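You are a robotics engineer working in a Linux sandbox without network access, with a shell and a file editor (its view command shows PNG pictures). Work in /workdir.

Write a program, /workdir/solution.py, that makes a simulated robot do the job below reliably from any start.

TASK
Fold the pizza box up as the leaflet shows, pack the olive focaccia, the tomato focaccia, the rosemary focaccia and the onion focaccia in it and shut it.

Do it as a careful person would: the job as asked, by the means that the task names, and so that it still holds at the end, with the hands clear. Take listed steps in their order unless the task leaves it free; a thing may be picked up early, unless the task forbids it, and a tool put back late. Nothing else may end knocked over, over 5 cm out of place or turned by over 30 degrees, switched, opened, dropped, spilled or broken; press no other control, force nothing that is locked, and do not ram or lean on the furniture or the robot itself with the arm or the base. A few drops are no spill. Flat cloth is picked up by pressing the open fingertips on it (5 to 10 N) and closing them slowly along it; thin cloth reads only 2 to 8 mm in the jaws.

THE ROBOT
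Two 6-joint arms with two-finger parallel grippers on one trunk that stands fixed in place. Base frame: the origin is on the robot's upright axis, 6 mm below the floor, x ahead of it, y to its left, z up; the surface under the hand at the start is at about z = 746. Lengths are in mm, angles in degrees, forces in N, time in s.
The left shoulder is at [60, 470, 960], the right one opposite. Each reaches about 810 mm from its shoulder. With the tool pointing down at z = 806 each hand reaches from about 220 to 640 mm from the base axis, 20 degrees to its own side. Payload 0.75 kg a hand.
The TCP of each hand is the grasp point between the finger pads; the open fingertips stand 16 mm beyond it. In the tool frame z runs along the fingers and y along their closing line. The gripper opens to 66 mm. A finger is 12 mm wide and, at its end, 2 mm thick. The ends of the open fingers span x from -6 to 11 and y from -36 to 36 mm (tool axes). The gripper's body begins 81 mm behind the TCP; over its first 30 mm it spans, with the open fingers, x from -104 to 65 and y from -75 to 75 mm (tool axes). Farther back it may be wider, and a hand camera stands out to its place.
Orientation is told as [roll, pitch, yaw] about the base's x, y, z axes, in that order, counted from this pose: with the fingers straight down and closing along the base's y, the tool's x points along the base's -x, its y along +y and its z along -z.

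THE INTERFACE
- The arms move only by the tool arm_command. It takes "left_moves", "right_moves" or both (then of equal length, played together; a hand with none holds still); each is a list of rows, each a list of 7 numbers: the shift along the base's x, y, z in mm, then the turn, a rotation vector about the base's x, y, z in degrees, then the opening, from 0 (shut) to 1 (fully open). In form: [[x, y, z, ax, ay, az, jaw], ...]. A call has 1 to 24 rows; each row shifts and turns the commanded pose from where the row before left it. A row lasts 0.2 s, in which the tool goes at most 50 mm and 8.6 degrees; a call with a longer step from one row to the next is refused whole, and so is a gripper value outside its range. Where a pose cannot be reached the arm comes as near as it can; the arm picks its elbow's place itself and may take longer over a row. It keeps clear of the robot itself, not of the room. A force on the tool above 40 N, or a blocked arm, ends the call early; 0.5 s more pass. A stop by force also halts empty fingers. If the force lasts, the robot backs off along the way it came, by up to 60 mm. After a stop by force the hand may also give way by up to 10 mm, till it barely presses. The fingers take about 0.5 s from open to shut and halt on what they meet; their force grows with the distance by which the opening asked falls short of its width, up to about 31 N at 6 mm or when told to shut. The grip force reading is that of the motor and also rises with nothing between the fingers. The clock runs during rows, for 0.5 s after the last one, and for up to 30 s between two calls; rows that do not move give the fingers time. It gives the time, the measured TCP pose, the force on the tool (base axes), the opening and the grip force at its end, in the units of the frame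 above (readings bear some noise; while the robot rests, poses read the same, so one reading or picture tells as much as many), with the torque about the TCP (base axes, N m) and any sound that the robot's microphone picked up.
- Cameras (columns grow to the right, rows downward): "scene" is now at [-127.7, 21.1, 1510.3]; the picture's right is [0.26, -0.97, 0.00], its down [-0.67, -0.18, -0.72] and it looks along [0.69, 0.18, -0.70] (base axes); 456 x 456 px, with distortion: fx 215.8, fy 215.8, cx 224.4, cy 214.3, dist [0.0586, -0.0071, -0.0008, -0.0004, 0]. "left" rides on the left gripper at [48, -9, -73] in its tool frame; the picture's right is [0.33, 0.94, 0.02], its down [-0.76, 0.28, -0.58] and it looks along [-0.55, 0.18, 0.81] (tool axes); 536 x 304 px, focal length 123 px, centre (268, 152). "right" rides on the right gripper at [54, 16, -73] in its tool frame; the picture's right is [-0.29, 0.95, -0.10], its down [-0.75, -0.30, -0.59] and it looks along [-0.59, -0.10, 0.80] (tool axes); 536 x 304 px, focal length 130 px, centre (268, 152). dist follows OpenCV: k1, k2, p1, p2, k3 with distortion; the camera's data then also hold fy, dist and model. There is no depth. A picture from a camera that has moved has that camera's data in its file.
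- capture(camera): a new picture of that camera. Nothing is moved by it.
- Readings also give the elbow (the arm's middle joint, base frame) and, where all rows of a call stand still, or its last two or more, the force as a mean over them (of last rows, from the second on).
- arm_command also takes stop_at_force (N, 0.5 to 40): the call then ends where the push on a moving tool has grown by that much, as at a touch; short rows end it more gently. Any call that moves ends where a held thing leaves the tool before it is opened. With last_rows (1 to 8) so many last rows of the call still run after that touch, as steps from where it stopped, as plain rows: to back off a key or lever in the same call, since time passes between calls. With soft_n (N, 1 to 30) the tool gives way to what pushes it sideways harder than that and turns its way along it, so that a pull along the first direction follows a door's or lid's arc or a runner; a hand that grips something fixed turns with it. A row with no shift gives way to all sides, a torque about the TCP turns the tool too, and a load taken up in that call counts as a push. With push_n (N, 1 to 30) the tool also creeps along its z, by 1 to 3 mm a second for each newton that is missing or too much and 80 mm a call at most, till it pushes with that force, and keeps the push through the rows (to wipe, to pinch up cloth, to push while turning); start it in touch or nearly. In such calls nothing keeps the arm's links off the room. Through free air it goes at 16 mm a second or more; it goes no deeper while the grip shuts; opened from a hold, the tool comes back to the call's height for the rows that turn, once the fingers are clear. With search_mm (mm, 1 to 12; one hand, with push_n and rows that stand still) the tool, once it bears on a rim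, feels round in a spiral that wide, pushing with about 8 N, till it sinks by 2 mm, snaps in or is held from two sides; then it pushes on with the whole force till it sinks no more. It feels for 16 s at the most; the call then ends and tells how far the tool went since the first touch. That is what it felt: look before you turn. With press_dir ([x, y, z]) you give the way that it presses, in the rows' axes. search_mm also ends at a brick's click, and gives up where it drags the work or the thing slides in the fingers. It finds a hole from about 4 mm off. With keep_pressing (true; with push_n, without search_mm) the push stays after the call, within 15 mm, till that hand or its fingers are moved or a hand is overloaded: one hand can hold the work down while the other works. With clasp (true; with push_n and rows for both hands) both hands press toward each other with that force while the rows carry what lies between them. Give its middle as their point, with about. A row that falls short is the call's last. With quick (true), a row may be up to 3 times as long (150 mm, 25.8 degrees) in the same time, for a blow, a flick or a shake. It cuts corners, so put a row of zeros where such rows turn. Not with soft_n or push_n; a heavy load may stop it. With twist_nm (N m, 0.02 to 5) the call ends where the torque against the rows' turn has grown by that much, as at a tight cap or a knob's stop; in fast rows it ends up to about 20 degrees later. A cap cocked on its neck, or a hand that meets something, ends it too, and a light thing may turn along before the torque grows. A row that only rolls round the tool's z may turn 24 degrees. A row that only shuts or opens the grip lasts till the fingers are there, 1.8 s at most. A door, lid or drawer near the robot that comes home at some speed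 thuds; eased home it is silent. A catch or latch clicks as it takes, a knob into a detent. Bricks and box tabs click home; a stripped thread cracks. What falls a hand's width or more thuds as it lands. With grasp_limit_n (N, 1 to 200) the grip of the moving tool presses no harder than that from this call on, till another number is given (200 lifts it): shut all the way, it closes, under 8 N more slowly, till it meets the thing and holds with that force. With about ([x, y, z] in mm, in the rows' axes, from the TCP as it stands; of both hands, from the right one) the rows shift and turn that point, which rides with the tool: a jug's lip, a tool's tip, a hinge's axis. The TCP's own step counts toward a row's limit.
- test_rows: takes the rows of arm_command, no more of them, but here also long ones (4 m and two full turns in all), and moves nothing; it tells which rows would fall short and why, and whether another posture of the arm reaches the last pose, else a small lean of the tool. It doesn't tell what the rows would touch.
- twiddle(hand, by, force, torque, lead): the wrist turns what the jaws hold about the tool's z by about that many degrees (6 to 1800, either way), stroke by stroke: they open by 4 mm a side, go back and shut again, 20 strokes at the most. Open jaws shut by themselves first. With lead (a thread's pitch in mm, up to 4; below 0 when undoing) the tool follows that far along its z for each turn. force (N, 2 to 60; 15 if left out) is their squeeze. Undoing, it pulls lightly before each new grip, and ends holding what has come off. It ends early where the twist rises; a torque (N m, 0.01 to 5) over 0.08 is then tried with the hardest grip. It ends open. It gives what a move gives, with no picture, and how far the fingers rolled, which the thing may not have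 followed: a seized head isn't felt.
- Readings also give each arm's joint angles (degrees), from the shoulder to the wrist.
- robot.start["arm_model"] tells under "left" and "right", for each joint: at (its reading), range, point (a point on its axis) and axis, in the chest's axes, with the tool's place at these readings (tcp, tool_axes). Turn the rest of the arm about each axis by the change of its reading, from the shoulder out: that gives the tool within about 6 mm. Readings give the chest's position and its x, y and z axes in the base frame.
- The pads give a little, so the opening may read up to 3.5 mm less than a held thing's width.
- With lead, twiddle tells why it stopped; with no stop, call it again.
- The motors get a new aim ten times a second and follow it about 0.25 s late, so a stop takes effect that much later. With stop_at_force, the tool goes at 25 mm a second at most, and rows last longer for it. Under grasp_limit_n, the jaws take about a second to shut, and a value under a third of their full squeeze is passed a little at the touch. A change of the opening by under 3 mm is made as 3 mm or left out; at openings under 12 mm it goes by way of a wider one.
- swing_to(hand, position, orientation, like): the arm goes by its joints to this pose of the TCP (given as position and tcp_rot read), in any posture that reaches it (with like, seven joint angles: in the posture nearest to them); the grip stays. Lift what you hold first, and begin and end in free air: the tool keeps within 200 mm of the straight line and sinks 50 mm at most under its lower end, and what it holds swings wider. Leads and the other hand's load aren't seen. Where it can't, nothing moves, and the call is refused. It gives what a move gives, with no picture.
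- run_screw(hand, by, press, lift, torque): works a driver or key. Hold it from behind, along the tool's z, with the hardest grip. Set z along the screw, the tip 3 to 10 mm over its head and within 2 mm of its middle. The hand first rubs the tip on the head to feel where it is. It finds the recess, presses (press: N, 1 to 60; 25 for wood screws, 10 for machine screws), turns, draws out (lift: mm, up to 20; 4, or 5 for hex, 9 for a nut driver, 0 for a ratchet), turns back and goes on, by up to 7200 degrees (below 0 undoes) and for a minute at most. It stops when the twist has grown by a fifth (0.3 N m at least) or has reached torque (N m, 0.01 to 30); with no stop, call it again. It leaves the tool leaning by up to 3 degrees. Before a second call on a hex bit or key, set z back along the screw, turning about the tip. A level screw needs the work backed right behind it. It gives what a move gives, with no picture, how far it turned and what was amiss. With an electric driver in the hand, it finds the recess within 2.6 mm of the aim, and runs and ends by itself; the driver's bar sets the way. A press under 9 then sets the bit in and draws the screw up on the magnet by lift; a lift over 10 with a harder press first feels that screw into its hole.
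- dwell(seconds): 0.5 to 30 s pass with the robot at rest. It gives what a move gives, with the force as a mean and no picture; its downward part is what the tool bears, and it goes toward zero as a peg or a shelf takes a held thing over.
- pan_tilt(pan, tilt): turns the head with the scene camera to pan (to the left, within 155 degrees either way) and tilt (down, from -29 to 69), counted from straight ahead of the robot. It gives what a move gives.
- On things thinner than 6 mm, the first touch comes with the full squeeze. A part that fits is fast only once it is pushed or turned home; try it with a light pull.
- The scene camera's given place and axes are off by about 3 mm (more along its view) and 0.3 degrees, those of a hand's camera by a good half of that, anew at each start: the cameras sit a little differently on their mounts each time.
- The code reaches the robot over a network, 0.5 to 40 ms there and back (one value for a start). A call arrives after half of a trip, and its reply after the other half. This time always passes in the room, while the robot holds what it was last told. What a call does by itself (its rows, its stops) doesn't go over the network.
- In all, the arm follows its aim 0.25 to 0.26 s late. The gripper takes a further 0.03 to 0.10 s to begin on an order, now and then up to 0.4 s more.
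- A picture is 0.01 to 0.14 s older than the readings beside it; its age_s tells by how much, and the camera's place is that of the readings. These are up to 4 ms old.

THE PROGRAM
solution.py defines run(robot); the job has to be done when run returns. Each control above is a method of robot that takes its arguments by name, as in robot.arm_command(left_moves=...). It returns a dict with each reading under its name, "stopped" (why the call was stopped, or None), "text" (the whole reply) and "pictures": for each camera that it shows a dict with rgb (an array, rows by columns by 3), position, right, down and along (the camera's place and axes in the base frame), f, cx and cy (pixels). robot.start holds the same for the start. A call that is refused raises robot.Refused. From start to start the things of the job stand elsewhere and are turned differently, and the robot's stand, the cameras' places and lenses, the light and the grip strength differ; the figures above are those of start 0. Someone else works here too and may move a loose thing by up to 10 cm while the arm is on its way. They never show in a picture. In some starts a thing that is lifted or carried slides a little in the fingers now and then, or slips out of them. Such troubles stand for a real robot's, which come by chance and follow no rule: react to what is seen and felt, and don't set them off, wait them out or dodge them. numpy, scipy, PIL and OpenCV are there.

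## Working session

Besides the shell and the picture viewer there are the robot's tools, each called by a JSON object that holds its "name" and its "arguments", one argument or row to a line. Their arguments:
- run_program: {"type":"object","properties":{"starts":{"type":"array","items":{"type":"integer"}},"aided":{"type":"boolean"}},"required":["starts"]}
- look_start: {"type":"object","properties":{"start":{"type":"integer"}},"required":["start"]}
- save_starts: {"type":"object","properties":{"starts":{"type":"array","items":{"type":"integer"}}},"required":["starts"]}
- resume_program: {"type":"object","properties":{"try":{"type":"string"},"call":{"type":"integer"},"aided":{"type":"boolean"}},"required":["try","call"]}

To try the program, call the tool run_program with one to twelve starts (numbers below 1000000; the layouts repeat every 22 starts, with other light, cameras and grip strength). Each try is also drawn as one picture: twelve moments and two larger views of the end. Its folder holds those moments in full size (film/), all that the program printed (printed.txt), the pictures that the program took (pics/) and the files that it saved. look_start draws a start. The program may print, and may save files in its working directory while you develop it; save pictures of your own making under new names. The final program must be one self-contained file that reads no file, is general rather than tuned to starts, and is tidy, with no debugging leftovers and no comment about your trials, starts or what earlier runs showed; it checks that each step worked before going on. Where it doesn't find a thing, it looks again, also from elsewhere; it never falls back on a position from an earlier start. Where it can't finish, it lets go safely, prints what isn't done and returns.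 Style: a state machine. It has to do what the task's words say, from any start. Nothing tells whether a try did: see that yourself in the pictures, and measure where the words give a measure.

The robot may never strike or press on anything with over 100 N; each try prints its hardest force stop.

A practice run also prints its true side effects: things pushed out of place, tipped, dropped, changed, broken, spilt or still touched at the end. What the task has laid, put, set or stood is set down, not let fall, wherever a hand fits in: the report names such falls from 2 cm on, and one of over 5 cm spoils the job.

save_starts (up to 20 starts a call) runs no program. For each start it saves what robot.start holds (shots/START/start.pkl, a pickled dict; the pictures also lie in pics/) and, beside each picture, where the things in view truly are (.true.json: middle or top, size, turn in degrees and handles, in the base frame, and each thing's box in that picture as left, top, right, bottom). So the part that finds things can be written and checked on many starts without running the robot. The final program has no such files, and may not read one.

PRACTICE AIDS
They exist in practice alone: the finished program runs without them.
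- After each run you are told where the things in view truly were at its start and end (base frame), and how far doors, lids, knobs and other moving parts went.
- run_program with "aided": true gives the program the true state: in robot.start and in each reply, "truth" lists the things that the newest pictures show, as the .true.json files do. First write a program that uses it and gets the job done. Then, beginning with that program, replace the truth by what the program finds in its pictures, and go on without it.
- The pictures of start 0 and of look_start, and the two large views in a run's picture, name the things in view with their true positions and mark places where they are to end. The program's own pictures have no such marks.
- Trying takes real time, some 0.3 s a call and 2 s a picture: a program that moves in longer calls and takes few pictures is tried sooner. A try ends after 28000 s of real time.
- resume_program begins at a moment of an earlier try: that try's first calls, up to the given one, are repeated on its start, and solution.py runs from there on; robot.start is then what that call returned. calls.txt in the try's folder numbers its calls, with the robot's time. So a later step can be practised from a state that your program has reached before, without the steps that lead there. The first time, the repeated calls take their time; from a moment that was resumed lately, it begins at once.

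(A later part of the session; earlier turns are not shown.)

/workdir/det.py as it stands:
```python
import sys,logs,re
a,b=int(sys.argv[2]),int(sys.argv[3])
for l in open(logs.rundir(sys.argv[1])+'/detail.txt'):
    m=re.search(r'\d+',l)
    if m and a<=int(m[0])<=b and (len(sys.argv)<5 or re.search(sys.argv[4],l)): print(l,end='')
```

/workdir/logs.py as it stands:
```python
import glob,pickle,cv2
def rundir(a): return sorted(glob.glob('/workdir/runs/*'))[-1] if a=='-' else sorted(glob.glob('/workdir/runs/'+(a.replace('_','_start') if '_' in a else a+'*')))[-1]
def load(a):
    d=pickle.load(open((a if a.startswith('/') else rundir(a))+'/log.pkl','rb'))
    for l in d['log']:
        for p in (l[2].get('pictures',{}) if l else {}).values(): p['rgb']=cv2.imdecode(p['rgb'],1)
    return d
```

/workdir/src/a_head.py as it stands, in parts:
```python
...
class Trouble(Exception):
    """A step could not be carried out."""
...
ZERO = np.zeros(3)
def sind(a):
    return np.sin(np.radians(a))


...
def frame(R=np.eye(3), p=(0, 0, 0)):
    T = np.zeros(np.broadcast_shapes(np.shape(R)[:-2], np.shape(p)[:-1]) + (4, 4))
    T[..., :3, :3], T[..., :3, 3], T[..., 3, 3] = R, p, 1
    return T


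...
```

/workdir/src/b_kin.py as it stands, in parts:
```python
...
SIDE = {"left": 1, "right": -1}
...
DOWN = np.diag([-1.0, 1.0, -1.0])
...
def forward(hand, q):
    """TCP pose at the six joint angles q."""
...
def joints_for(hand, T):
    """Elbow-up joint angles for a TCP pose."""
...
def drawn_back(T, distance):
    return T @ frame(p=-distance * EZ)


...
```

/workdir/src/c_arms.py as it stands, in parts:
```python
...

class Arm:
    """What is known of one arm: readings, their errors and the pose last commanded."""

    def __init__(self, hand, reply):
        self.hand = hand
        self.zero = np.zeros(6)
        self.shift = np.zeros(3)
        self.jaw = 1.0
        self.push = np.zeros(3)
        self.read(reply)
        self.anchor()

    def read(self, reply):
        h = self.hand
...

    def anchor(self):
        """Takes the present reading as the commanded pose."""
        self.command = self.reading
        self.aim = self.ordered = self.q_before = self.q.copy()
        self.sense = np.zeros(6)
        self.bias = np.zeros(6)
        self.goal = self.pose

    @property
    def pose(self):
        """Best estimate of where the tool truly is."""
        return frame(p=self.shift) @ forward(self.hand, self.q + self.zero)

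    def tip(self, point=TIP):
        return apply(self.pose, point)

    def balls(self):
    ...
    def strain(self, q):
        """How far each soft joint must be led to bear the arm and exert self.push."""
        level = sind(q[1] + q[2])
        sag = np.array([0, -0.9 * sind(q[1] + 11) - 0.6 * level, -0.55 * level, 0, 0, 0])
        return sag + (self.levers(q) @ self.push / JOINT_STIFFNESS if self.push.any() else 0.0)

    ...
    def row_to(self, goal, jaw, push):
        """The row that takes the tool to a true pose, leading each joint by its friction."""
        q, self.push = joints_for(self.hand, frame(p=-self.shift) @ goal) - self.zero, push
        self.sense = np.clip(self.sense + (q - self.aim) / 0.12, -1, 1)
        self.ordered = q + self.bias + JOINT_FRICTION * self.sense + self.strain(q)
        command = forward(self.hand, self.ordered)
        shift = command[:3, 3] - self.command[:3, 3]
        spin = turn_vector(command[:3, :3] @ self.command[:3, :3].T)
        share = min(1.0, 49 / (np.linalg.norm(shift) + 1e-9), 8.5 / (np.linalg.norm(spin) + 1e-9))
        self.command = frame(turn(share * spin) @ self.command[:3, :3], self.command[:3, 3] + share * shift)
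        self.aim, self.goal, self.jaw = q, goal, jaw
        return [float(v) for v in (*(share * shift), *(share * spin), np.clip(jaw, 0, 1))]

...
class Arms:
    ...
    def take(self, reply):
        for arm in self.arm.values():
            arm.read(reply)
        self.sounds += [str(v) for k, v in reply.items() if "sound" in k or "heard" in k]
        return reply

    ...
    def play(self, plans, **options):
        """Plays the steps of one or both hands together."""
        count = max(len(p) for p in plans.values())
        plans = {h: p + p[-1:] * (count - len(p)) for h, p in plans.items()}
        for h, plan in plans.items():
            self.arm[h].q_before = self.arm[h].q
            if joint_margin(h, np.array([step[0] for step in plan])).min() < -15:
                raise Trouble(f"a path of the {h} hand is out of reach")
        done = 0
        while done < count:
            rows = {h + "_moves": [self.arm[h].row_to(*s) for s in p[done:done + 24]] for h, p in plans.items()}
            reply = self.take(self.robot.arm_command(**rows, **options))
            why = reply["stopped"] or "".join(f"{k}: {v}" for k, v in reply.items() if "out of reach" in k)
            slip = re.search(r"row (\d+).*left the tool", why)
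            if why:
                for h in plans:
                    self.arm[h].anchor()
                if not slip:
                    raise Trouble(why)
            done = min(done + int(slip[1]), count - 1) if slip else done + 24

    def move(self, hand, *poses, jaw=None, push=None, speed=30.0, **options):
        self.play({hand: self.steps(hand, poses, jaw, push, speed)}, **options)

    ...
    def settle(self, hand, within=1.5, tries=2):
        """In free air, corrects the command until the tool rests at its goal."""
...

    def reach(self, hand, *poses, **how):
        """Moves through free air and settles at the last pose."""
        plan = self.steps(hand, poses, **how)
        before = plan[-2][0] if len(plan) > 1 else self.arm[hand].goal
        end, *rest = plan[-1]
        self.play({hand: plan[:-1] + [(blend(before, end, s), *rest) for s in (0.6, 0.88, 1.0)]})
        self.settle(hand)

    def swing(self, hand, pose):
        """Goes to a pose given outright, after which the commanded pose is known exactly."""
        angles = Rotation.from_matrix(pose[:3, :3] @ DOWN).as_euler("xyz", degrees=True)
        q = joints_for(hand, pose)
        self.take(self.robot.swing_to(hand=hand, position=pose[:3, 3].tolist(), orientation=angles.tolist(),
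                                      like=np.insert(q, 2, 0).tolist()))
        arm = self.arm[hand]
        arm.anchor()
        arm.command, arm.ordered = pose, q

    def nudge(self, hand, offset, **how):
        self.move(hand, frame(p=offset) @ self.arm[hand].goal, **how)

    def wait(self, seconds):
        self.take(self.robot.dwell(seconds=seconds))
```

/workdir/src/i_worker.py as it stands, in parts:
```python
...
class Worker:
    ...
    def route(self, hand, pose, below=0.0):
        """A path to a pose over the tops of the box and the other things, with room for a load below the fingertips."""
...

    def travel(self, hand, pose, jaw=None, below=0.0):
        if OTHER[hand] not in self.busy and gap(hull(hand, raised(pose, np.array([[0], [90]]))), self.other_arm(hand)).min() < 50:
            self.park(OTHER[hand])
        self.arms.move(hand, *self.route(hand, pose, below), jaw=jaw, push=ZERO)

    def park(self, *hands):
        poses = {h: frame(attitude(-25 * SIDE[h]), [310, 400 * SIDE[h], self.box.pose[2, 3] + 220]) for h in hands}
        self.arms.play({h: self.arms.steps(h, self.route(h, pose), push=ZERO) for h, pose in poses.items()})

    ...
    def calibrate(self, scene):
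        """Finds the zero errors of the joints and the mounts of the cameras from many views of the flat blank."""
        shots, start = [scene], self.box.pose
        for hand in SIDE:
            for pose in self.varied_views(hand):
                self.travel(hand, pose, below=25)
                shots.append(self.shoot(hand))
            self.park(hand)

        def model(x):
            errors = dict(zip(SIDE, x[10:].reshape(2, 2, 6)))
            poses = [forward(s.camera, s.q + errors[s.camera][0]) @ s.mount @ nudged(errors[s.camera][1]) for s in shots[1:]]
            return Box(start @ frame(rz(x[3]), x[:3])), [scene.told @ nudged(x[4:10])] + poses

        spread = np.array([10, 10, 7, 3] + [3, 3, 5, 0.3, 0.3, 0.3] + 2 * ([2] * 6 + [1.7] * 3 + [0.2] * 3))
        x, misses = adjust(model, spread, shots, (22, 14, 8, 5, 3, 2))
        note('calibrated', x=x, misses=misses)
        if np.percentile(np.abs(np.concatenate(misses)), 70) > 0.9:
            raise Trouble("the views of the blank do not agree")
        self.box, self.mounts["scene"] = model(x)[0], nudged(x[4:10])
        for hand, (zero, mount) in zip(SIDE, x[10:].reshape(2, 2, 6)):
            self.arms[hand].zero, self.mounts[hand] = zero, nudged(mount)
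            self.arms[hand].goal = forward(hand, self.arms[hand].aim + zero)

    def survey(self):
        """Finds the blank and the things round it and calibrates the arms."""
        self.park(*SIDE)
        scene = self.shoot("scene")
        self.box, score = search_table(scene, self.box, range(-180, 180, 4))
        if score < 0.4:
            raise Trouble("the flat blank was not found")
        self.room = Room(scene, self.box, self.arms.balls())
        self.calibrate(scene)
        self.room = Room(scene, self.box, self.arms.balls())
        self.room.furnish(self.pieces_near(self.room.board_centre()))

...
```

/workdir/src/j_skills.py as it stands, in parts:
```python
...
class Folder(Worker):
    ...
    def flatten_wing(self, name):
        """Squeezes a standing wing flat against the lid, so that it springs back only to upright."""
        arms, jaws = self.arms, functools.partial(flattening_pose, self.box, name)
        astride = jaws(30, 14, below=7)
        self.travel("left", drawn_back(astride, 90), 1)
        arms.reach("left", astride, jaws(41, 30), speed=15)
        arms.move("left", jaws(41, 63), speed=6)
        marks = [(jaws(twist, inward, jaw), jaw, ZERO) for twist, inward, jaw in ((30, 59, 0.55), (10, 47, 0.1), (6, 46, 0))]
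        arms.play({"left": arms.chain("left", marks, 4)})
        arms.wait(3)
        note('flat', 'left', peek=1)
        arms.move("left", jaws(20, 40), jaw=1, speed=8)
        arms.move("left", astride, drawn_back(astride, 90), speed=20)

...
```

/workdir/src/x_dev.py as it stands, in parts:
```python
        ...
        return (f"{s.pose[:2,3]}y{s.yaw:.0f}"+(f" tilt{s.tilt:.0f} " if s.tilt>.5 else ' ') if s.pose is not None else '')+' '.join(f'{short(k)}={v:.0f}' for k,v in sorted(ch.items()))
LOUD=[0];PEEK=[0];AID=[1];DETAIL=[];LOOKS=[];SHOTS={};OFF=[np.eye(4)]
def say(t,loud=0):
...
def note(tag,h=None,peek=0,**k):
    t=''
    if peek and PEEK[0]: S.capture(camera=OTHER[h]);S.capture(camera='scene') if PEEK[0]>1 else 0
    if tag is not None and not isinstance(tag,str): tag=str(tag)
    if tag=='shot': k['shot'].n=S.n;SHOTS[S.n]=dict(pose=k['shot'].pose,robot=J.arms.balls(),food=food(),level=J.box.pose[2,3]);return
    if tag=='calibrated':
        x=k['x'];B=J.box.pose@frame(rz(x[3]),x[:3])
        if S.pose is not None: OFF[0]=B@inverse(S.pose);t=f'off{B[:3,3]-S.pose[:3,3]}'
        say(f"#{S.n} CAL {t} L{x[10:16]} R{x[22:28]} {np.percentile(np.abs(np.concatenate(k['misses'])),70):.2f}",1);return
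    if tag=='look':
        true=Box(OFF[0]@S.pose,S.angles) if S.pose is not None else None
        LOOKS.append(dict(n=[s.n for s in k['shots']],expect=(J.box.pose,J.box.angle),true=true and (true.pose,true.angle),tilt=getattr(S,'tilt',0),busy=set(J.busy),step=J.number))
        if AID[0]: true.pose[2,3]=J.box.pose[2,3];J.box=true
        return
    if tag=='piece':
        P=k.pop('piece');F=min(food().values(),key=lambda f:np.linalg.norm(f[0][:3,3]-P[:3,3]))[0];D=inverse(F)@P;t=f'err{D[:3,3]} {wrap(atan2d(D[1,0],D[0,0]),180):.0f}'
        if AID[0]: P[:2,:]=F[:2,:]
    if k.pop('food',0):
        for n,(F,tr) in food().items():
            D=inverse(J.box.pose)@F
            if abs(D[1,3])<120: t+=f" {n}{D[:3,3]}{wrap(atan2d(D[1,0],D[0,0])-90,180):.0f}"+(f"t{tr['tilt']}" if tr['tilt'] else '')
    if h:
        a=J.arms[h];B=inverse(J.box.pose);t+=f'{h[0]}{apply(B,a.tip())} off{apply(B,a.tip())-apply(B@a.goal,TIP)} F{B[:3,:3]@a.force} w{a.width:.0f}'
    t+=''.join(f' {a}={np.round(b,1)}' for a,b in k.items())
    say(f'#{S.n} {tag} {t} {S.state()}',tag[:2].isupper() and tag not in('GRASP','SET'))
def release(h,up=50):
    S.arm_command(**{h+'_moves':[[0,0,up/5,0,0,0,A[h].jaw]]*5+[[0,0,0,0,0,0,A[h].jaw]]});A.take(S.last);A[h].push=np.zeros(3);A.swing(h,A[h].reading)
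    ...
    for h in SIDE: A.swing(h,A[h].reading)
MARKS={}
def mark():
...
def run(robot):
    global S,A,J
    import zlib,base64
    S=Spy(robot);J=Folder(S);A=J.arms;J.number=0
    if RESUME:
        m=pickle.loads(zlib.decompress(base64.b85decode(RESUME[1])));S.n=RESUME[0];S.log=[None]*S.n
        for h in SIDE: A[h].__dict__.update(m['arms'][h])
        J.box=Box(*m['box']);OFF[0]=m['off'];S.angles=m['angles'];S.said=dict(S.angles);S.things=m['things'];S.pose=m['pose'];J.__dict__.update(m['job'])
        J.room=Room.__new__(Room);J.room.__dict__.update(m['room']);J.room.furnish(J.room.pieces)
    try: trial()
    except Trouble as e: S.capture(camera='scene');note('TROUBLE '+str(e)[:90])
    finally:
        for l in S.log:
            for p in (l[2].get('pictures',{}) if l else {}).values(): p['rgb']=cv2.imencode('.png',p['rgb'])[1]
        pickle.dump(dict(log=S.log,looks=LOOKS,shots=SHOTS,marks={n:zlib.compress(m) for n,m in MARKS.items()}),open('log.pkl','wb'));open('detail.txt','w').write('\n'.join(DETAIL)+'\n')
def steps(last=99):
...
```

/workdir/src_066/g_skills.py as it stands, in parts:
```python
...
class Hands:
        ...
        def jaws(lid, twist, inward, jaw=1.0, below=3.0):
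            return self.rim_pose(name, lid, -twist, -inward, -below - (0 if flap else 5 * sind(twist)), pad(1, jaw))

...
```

```bash
cd /workdir && python3 - <<'E'
p='/workdir/src/c_arms.py';s=open(p).read()
a=s.index('            rows = {h + "_moves"');b=s.index('    def move(self')
s=s[:a]+'''            rows, trails = {h + "_moves": [] for h in plans}, {h: [arm.command] for h, arm in self.arm.items()}
            for h, plan in plans.items():
                for step in plan[done:done + 24]:
                    rows[h + "_moves"].append(self.arm[h].row_to(*step))
                    trails[h].append(self.arm[h].command)
            reply = self.take(self.robot.arm_command(**rows, **options))
            why = reply["stopped"] or "".join(f"{k}: {v}" for k, v in reply.items() if "out of reach" in k)
            slip = re.search(r"row (\\d+).*left the tool", why)
            if slip:
                for h, trail in trails.items():
                    self.swing(h, trail[:int(slip[1]) + 1][-1])
            elif why:
                self.relax()
                raise Trouble(why)
            done = min(done + int(slip[1]), count - 1) if slip else done + 24

'''+s[b:]
a=s.index('    def swing(self');b=s.index('    def nudge(self')
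s=s[:a]+'''    def swing(self, hand, pose):
        """Commands a pose outright; after a stop the poses from which further rows would count are not known."""
        angles = Rotation.from_matrix(pose[:3, :3] @ DOWN).as_euler("xyz", degrees=True)
        self.take(self.robot.swing_to(hand=hand, position=pose[:3, 3].tolist(), orientation=angles.tolist(),
                                      like=np.insert(joints_for(hand, pose), 2, 0).tolist()))
        self.arm[hand].command, self.arm[hand].aim = pose, self.arm[hand].q

    def relax(self):
        """Lets both hands stay where they are without pushing."""
        for hand, arm in self.arm.items():
            arm.row_to(arm.pose, arm.jaw, ZERO)
            self.swing(hand, forward(hand, arm.q + arm.strain(arm.q)))

'''+s[b:]
s=s.replace('''        self.read(reply)
        self.anchor()
''','''        self.read(reply)
        self.command = self.goal = self.reading
        self.aim = self.ordered = self.q_before = self.q
''')
a=s.index('    def anchor(self');b=s.index('    @property')
s=s[:a]+s[b:]
s=s.replace('''        self.zero = np.zeros(6)
        self.shift = np.zeros(3)
''','''        self.zero, self.sense, self.bias = np.zeros((3, 6))
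''').replace("frame(p=self.shift) @ ","").replace("frame(p=-self.shift) @ ","")
s=s.replace("def reach(self, hand, *poses, **how):","def reach(self, hand, *poses, within=1.5, **how):").replace("        self.settle(hand)\n","        self.settle(hand, within)\n")
open(p,'w').write(s)
p='/workdir/src/i_worker.py';s=open(p).read()
s=s.replace("def travel(self, hand, pose, jaw=None, below=0.0):","def travel(self, hand, pose, jaw=None, below=0.0, within=4.0):").replace("self.arms.move(hand, *self.route(hand, pose, below), jaw=jaw, push=ZERO)","self.arms.reach(hand, *self.route(hand, pose, below), within=within, jaw=jaw, push=ZERO)").replace("self.travel(hand, pose, below=25)","self.travel(hand, pose, below=25, within=20)")
open(p,'w').write(s)
p='/workdir/src/j_skills.py';s=open(p).read()
s=s.replace('''        self.travel("left", drawn_back(astride, 90), 1)
        arms.reach("left", astride, jaws(41, 30), speed=15)''','''        entry = [drawn_back(jaws(30, 14, below=below), back) for below, back in ((19, 100), (15, 65), (8, 35))]
        self.travel("left", entry[0], 1)
        arms.reach("left", *entry, astride, jaws(41, 30), speed=12)''').replace('arms.move("left", astride, drawn_back(astride, 90), speed=20)','arms.move("left", astride, *entry[::-1], speed=20)')
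open(p,'w').write(s)
p='/workdir/src/x_dev.py';s=open(p).read()
a=s.index('def release');b=s.index('MARKS={}')
open(p,'w').write(s[:a]+s[b:])
E
grep -n "anchor" src/*.py; ./mk.sh <<'E'

def trial():
    steps()
E
python3 res.py 074 348
```

```text
src/j_skills.py:157:        anchor = holder.tip()
src/j_skills.py:170:        return crease + CARD / 2 * EZ + (holder.tip() - anchor) @ box.way(out) * out, reached
```

{"name": "resume_program", "arguments": {
  "try": "074_start20",
  "call": 348,
  "aided": true
}}

```text
start 20: the program ran to its end; ended at 1219 s after 315 calls; force stops 1, the hardest at 42 N; side effects: none; picture: runs/079_start20/film.png
truly, at the start (base frame, mm): pizza box middle [388.0, 48.0, 737.0], turned -1.0 degrees; olive focaccia middle [294.0, -323.0, 758.0], turned -96.0 degrees; pizza box inside top [388.0, 49.0, 738.0], turned -1.0 degrees; tomato focaccia middle [346.0, -236.0, 758.0], turned -102.0 degrees; rosemary focaccia middle [368.0, -342.0, 758.0], turned 90.0 degrees; onion focaccia middle [452.0, -270.0, 758.0], turned -172.0 degrees; pizza box front wall middle [386.0, -58.0, 737.0], turned to -0.0 degrees (shut 90.0, open 0.0); pizza box wall top middle [385.0, -86.0, 737.0], turned to -0.0 degrees (shut 90.0, open 0.0); pizza box left side middle [262.0, 50.0, 737.0], turned to 0.0 degrees (shut 90.0, open 0.0); pizza box left front ear middle [260.0, -57.0, 737.0], turned to -0.0 degrees (shut 90.0, open 0.0); pizza box inner wall middle [385.0, -112.0, 737.0], turned to -0.0 degrees (shut 90.0, open 0.0); pizza box back wall middle [390.0, 153.0, 737.0], turned to -0.0 degrees (shut 90.0, open 0.0); pizza box right side middle [513.0, 45.0, 737.0], turned to 0.0 degrees (shut 90.0, open 0.0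); pizza box right front ear middle [511.0, -62.0, 737.0], turned to -0.0 degrees (shut 90.0, open 0.0); serving board middle [365.0, -292.0, 742.0], turned -119.0 degrees; pizza box left back ear middle [264.0, 155.0, 737.0], turned to 0.0 degrees (shut 90.0, open 0.0)
truly, at the end (base frame, mm): pizza box inside top [388.0, -2.0, 738.0], turned -5.0 degrees; pizza box wall top middle [381.0, -82.0, 785.0], turned to 89.0 degrees (shut 90.0, open 0.0); pizza box front wall middle [380.0, -85.0, 761.0], turned to 89.4 degrees (shut 90.0, open 0.0); pizza box inner wall middle [381.0, -78.0, 761.0], turned to 90.1 degrees (shut 90.0, open 0.0); pizza box lid flap middle [381.0, -74.0, 759.0], turned to 85.7 degrees (shut 90.0, open 0.0); pizza box lid middle [388.0, 3.0, 782.0], turned to 94.1 degrees (shut 90.0, open 0.0); pizza box right side middle [489.0, -13.0, 761.0], turned to 89.6 degrees (shut 90.0, open 0.0); pizza box back wall middle [396.0, 78.0, 761.0], turned to 88.2 degrees (shut 90.0, open 0.0); pizza box left side middle [287.0, 5.0, 761.0], turned to 89.6 degrees (shut 90.0, open 0.0); serving board middle [365.0, -293.0, 742.0], turned -120.0 degrees; leaflet middle [762.0, 135.0, 868.0], turned -90.0 degrees
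truly, parts that move: pizza box front wall turns from 90 (shut) to 0 (open) degrees: -0 at the start, -0 to 91.5 on the way, 89.4 at the end; pizza box wall top turns from 90 (shut) to 0 (open) degrees: -0 at the start, -0 to 98 on the way, 89 at the end; pizza box left side turns from 90 (shut) to 0 (open) degrees: 0 at the start, 0 to 90.1 on the way, 89.6 at the end; pizza box left front ear turns from 90 (shut) to 0 (open) degrees: -0 at the start, -0 to -0 on the way, -0 at the end; pizza box inner wall turns from 90 (shut) to 0 (open) degrees: -0 at the start, -0 to 109 on the way, 90.1 at the end; pizza box back wall turns from 90 (shut) to 0 (open) degrees: -0 at the start, -1.4 to 90.8 on the way, 88.2 at the end; pizza box right side turns from 90 (shut) to 0 (open) degrees: 0 at the start, 0 to 91.8 on the way, 89.6 at the end; pizza box right front ear turns from 90 (shut) to 0 (open) degrees: -0 at the start, -0 to 108 on the way, 89.6 at the end
#396 DID 6 roll_inner @349 [407 45]y-0 ffe=90 fs=89 front=90 inner=97 nfe=86 ns=89 top=82
#418 DID 7 fold_back_ear @397 [405 41]y-1 fbe=95
#432 DID 8 fold_back_ear @419 [405 41]y-1 nbe=98
#445 DID 9 raise_back @433 [408 40]y-1 back=40 lid=0
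#471 DID 10 fold_wing @446 [409 43]y-2 back=40 fw=98
#494 DID 11 fold_wing @472 [411 42]y-3 back=40 lid=-0 nw=100
#507 DID 12 fold_flap @495 [410 42]y-3 back=32 flap=69
#514 PUT [390 0]-6 [389 -3]y-5 back=31
#544 PACKED on[37 42 12]-1 [389 -5]y-5
#569 PACKED to[-37 40 12]-1 on[37 42 12]-1 [389 -5]y-5
#596 PACKED to[-37 40 12]-1 ro[37 -33 12]-1 on[37 42 12]-1 [389 -5]y-5
#620 PACKED ol[-38 -35 12]0 to[-37 40 12]-1 ro[37 -33 12]-1 on[37 42 12]-1 [389 -5]y-5
#625 DID 13 pack @515 [389 -5]y-5
#662 DID 14 shut_lid @626 [388 -4]y-5 back=88 fbe=90 flap=86 lid=94 nbe=90
```

```bash
cd /workdir && mkdir -p src_079 && cp src/* src_079/; python3 det.py - 372 396 | cut -c1-140;python3 det.py - 515 662 | grep -v PACKED | cut -c1-140; python3 - <<'E'
import logs,numpy as np
d=logs.load('-');print(list(d['marks']))
for i,l in enumerate(d['log']):
    if l and 'left_force' in l[2] and (l[2].get('stopped') or max(np.linalg.norm(l[2][h+'_force']) for h in('left','right'))>26): print(i+1,l[0],l[2]['left_force'],l[2]['right_force'],l[2].get('stopped'))
E
```

```text
#372 [3 2 2] r[-15 -72 36] off[-5 -4 -6] F[-3 -3 6] w40 [406 54]y0 fs=91 inner=12 ns=90 top=97
#373 [4 4 2] r[-13 -70 31] off[-3 -2 -4] F[-2 -3 8] w40 [406 54]y0 ffe=93 inner=21
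!! 374 stopped in row 2 (right hand) the held thing left the tool; the commanded pose is now the measured one
!! 375 stopped (left hand) the force on the tool passed its limit at 42 N (the readings are from after the stop); the commanded pose is now 
!! 377 stopped in row 1 (right hand) the held thing left the tool; the commanded pose is now the measured one
#380 [3 2 6] r[-14 -72 21] off[-4 -2 -9] F[-1 1 1] w34 [407 52]y0 ffe=90 inner=40 top=98
#381 [3 2 6] r[-14 -75 19] off[-4 -3 -6] F[-3 -4 7] w26 [407 52]y0 inner=52
#382 [2 2 1] r[-15 -75 5] off[-5 -6 -8] F[-1 -4 5] w27 [407 51]y0 front=89 inner=61
#383 [3 4 2] r[-14 -74 2] off[-4 -5 -6] F[-4 -5 4] w28 [407 51]y0 inner=59
#384 rock r[-14 -83 2] off[-4 -10 -6] F[-0 0 1] w8 [407 51]y0 fs=89 front=90 inner=109 top=71
#385 rock r[-14 -84 2] off[-4 -5 -6] F[-5 -5 2] w9 [407 51]y0 inner=102 top=79
#386 rock r[-14 -83 1] off[-4 -5 -7] F[7 8 0] w10 [408 50]y0 inner=101
!! 387 heard click, click
#387 rock r[-14 -86 2] off[-4 -8 -6] F[-4 -9 2] w9 [408 49]y-0 inner=99 top=81
#396 DID 6 roll_inner @349 [407 45]y-0 ffe=90 fs=89 front=90 inner=97 nfe=86 ns=89 top=82
#519 grips pitch=25 lean=27 cost=6.7 [389 -5]y-5 inner=93 top=86
#521 piece err[-5 -1 -0] 2 [389 -5]y-5
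#521 grips pitch=25 lean=27 cost=6.7 [389 -5]y-5
#530 GRASP r[89 -260 13] off[-2 -1 -3] F[-0 -0 1] w37 [389 -5]y-5
#539 SET r[37 41 7] off[0 0 -1] F[2 4 -2] w37 [389 -5]y-5 fbe=94
#546 grips pitch=20 lean=21 cost=2.0 [389 -5]y-5
#548 piece err[3 4 -0] -0 [389 -5]y-5
#548 grips pitch=20 lean=21 cost=2.0 [389 -5]y-5
#555 GRASP r[-19 -236 19] off[2 2 3] F[-0 -0 0] w38 [389 -5]y-5
#564 SET r[-36 43 8] off[1 2 1] F[-1 -1 4] w38 [389 -5]y-5
#571 grips pitch=15 lean=15 cost=1.5 [389 -5]y-5
#573 piece err[-3 -3 -0] -0 [389 -5]y-5
#573 grips pitch=15 lean=15 cost=1.5 [389 -5]y-5
#576 piece err[5 -2 -0] -0 [389 -5]y-5
#576 grips pitch=15 lean=15 cost=1.5 [389 -5]y-5
#584 GRASP r[8 -339 13] off[-4 -0 -2] F[-1 -0 1] w39 [389 -5]y-5
#592 SET r[38 -31 6] off[1 -0 -1] F[1 1 0] w39 [389 -5]y-5
#598 grips pitch=0 lean=0 cost=0.0 [389 -5]y-5
#600 piece err[-85 157 -0] 83 [389 -5]y-5
#600 grips pitch=0 lean=0 cost=0.0 [389 -5]y-5
#602 piece err[3 2 -0] 3 [389 -4]y-5
#602 grips pitch=0 lean=0 cost=0.0 [389 -4]y-5
#611 GRASP r[-67 -330 11] off[-3 -3 -3] F[-0 -0 2] w38 [389 -5]y-5
#616 SET r[-37 -32 5] off[-0 -0 -0] F[1 -0 0] w38 [389 -5]y-5
#625 DID 13 pack @515 [389 -5]y-5
#636 [2 -2 -3] l[-25 187 115] off[-0 1 4] F[-1 1 -2] w66 [388 -4]y-5 back=59 lid=2
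#637 [2 -2 -3] l[-29 105 113] off[-4 -2 -0] F[-2 3 2] w66 [388 -4]y-5 back=88 lid=6
#638 [2 -1 -2] l[-26 79 97] off[-1 -2 -0] F[-1 4 2] w66 [388 -4]y-5 back=91 lid=20
#639 [2 -1 -3] l[-26 67 85] off[-1 -1 1] F[-2 4 3] w66 [388 -4]y-5 fbe=96 lid=33
#640 [3 -1 -3] l[-27 60 71] off[-2 -1 -0] F[-2 2 4] w66 [388 -4]y-5 lid=45
#643 [2 -1 -1] l[-29 56 63] off[-4 -2 1] F[-1 2 4] w66 [386 -7]y-5 inner=90 lid=55 top=89
#644 [3 -2 -2] l[-29 52 54] off[-4 -2 0] F[-2 2 3] w66 [386 -7]y-5 lid=69
#646 [-1 -3 1] r[-21 -80 70] off[-1 4 2] F[-1 -3 2] w66 [386 -6]y-5 fbe=95 flap=86 lid=71
#647 [-1 -2 0] r[-22 -69 63] off[-2 1 1] F[-2 -7 1] w66 [386 -6]y-5 back=89 flap=113 lid=73
#648 [-1 -4 1] r[-21 -68 62] off[-1 2 -0] F[-2 -6 1] w66 [386 -6]y-5 flap=115
#649 [2 -3 -2] l[-27 57 48] off[-2 4 1] F[-3 6 5] w66 [389 -4]y-6 back=86 fbe=92 lid=81 nbe=92
#651 [2 -3 -2] l[-27 55 42] off[-2 3 -1] F[-1 3 3] w66 [389 -4]y-5 back=88 flap=91 lid=87
#652 [2 -3 -2] l[-26 54 37] off[-1 3 -1] F[-2 2 4] w66 [389 -4]y-5 back=89 flap=89 lid=91
#653 pressed l[-27 54 34] off[-2 2 -4] F[0 2 10] w66 [389 -4]y-5 flap=87 lid=93
#662 DID 14 shut_lid @626 [388 -4]y-5 back=88 fbe=90 flap=86 lid=94 nbe=90
[349, 397, 419, 433, 446, 472, 495, 508, 515, 626, 663]
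374 arm_command [-0.9, 1.0, 4.7] [-0.8, 0.9, 3.4] stopped in row 2 (right hand): the held thing left the tool; the commanded pose is now the measured one
375 swing_to [-0.4, -0.1, -0.5] [-0.7, 0.3, 2.8] stopped (left hand): the force on the tool passed its limit at 42 N (the readings are from after the stop); the commanded pose is now the measured one
377 arm_command [-0.4, 0.0, 0.3] [1.0, -1.4, 2.6] stopped in row 1 (right hand): the held thing left the tool; the commanded pose is now the measured one
378 swing_to [-9.9, 11.5, 33.9] [0.8, 0.0, 0.9] None
379 swing_to [-9.3, 11.2, 34.6] [4.1, 6.6, 2.4] None
380 arm_command [-8.2, 10.2, 32.9] [-1.1, 0.7, 1.3] None
381 arm_command [-8.8, 10.0, 34.0] [-3.3, -3.7, 7.0] None
382 arm_command [-7.5, 11.2, 33.1] [-1.4, -3.7, 5.3] None
383 arm_command [-8.9, 10.0, 33.8] [-3.7, -5.1, 4.4] None
384 arm_command [-7.9, 10.2, 33.6] [-0.1, 0.3, 1.2] None
385 arm_command [-7.9, 9.9, 33.4] [-4.9, -5.3, 2.1] None
386 arm_command [-7.4, 7.4, 31.0] [6.7, 8.3, 0.2] None
387 arm_command [-5.9, 8.2, 30.6] [-4.0, -9.0, 1.5] None
388 arm_command [-8.2, 7.8, 33.5] [7.0, 8.9, -3.9] None
```

View /workdir/runs/079_start20/film.png

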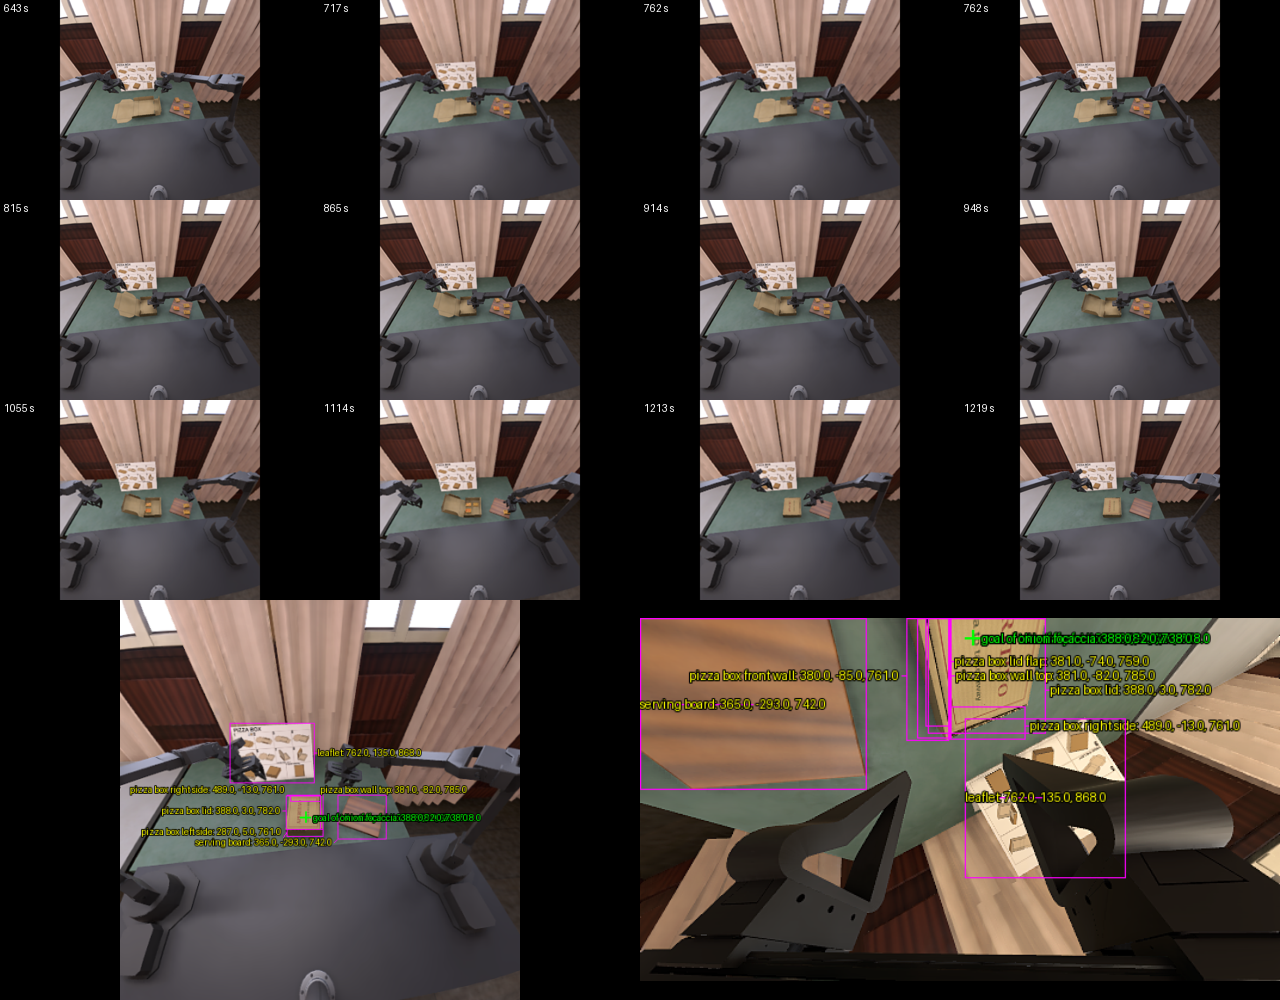

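```bash
cd /workdir && python3 - <<'E'
p='/workdir/src/c_arms.py';s=open(p).read()
a=s.index('            rows, trails = ');b=s.index('    def move(self')
s=s[:a]+'''            rows = {h + "_moves": [self.arm[h].row_to(*s) for s in p[done:done + 24]] for h, p in plans.items()}
            reply = self.take(self.robot.arm_command(**rows, **options))
            why = reply["stopped"] or "".join(f"{k}: {v}" for k, v in reply.items() if "out of reach" in k)
            slip = re.search(r"row (\\d+).*left the tool", why)
            if why:
                self.anchor()
                if not slip:
                    raise Trouble(why)
                plans = {h: plans.get(h, [(arm.goal, arm.jaw, arm.push)] * count) for h, arm in self.arm.items()}
            done = min(done + int(slip[1]), count - 1) if slip else done + 24

'''+s[b:]
a=s.index('    def swing(self');b=s.index('    def nudge(self')
s=s[:a]+'''    def anchor(self):
        """Tells both hands outright to stay where they are, so that the poses from which rows count are known."""
        for hand, arm in self.arm.items():
            arm.aim, arm.ordered = arm.q, arm.q + sag(arm.q)
            arm.command = forward(hand, arm.ordered)
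            angles = Rotation.from_matrix(arm.command[:3, :3] @ DOWN).as_euler("xyz", degrees=True)
            self.take(self.robot.swing_to(hand=hand, position=arm.command[:3, 3].tolist(), orientation=angles.tolist(),
                                          like=np.insert(arm.ordered, 2, 0).tolist()))

'''+s[b:]
s=s.replace('''        level = sind(q[1] + q[2])
        sag = np.array([0, -0.9 * sind(q[1] + 11) - 0.6 * level, -0.55 * level, 0, 0, 0])
        return sag + (''','''        return sag(q) + (''').replace('''class Arm:
''','''def sag(q):
    """How far each soft joint must be led to bear the arm's weight."""
    level = sind(q[1] + q[2])
    return np.array([0, -0.9 * sind(q[1] + 11) - 0.6 * level, -0.55 * level, 0, 0, 0])


class Arm:
''')
open(p,'w').write(s)
p='/workdir/src/i_worker.py';s=open(p).read()
s=s.replace("        self.park(*SIDE)\n        scene","        self.arms.anchor()\n        self.park(*SIDE)\n        scene")
open(p,'w').write(s)
p='/workdir/src/x_dev.py';s=open(p).read()
s=s.replace("tag[:2].isupper() and tag not in('GRASP','SET'))","tag[:2].isupper() and tag not in('GRASP','SET') and (not QUIET[0] or tag[:3]=='TRO'))").replace("LOUD=[0];","LOUD=[0];QUIET=[0];")
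s=s.replace("    finally:\n","    finally:\n        if QUIET[0]: print([l for l in DETAIL if ' DID ' in l or ' CAL ' in l][-1:])\n")
open(p,'w').write(s)
E
./mk.sh <<'E'

def trial():
    QUIET[0]=1;steps()
E
```

```text
(no output)
```

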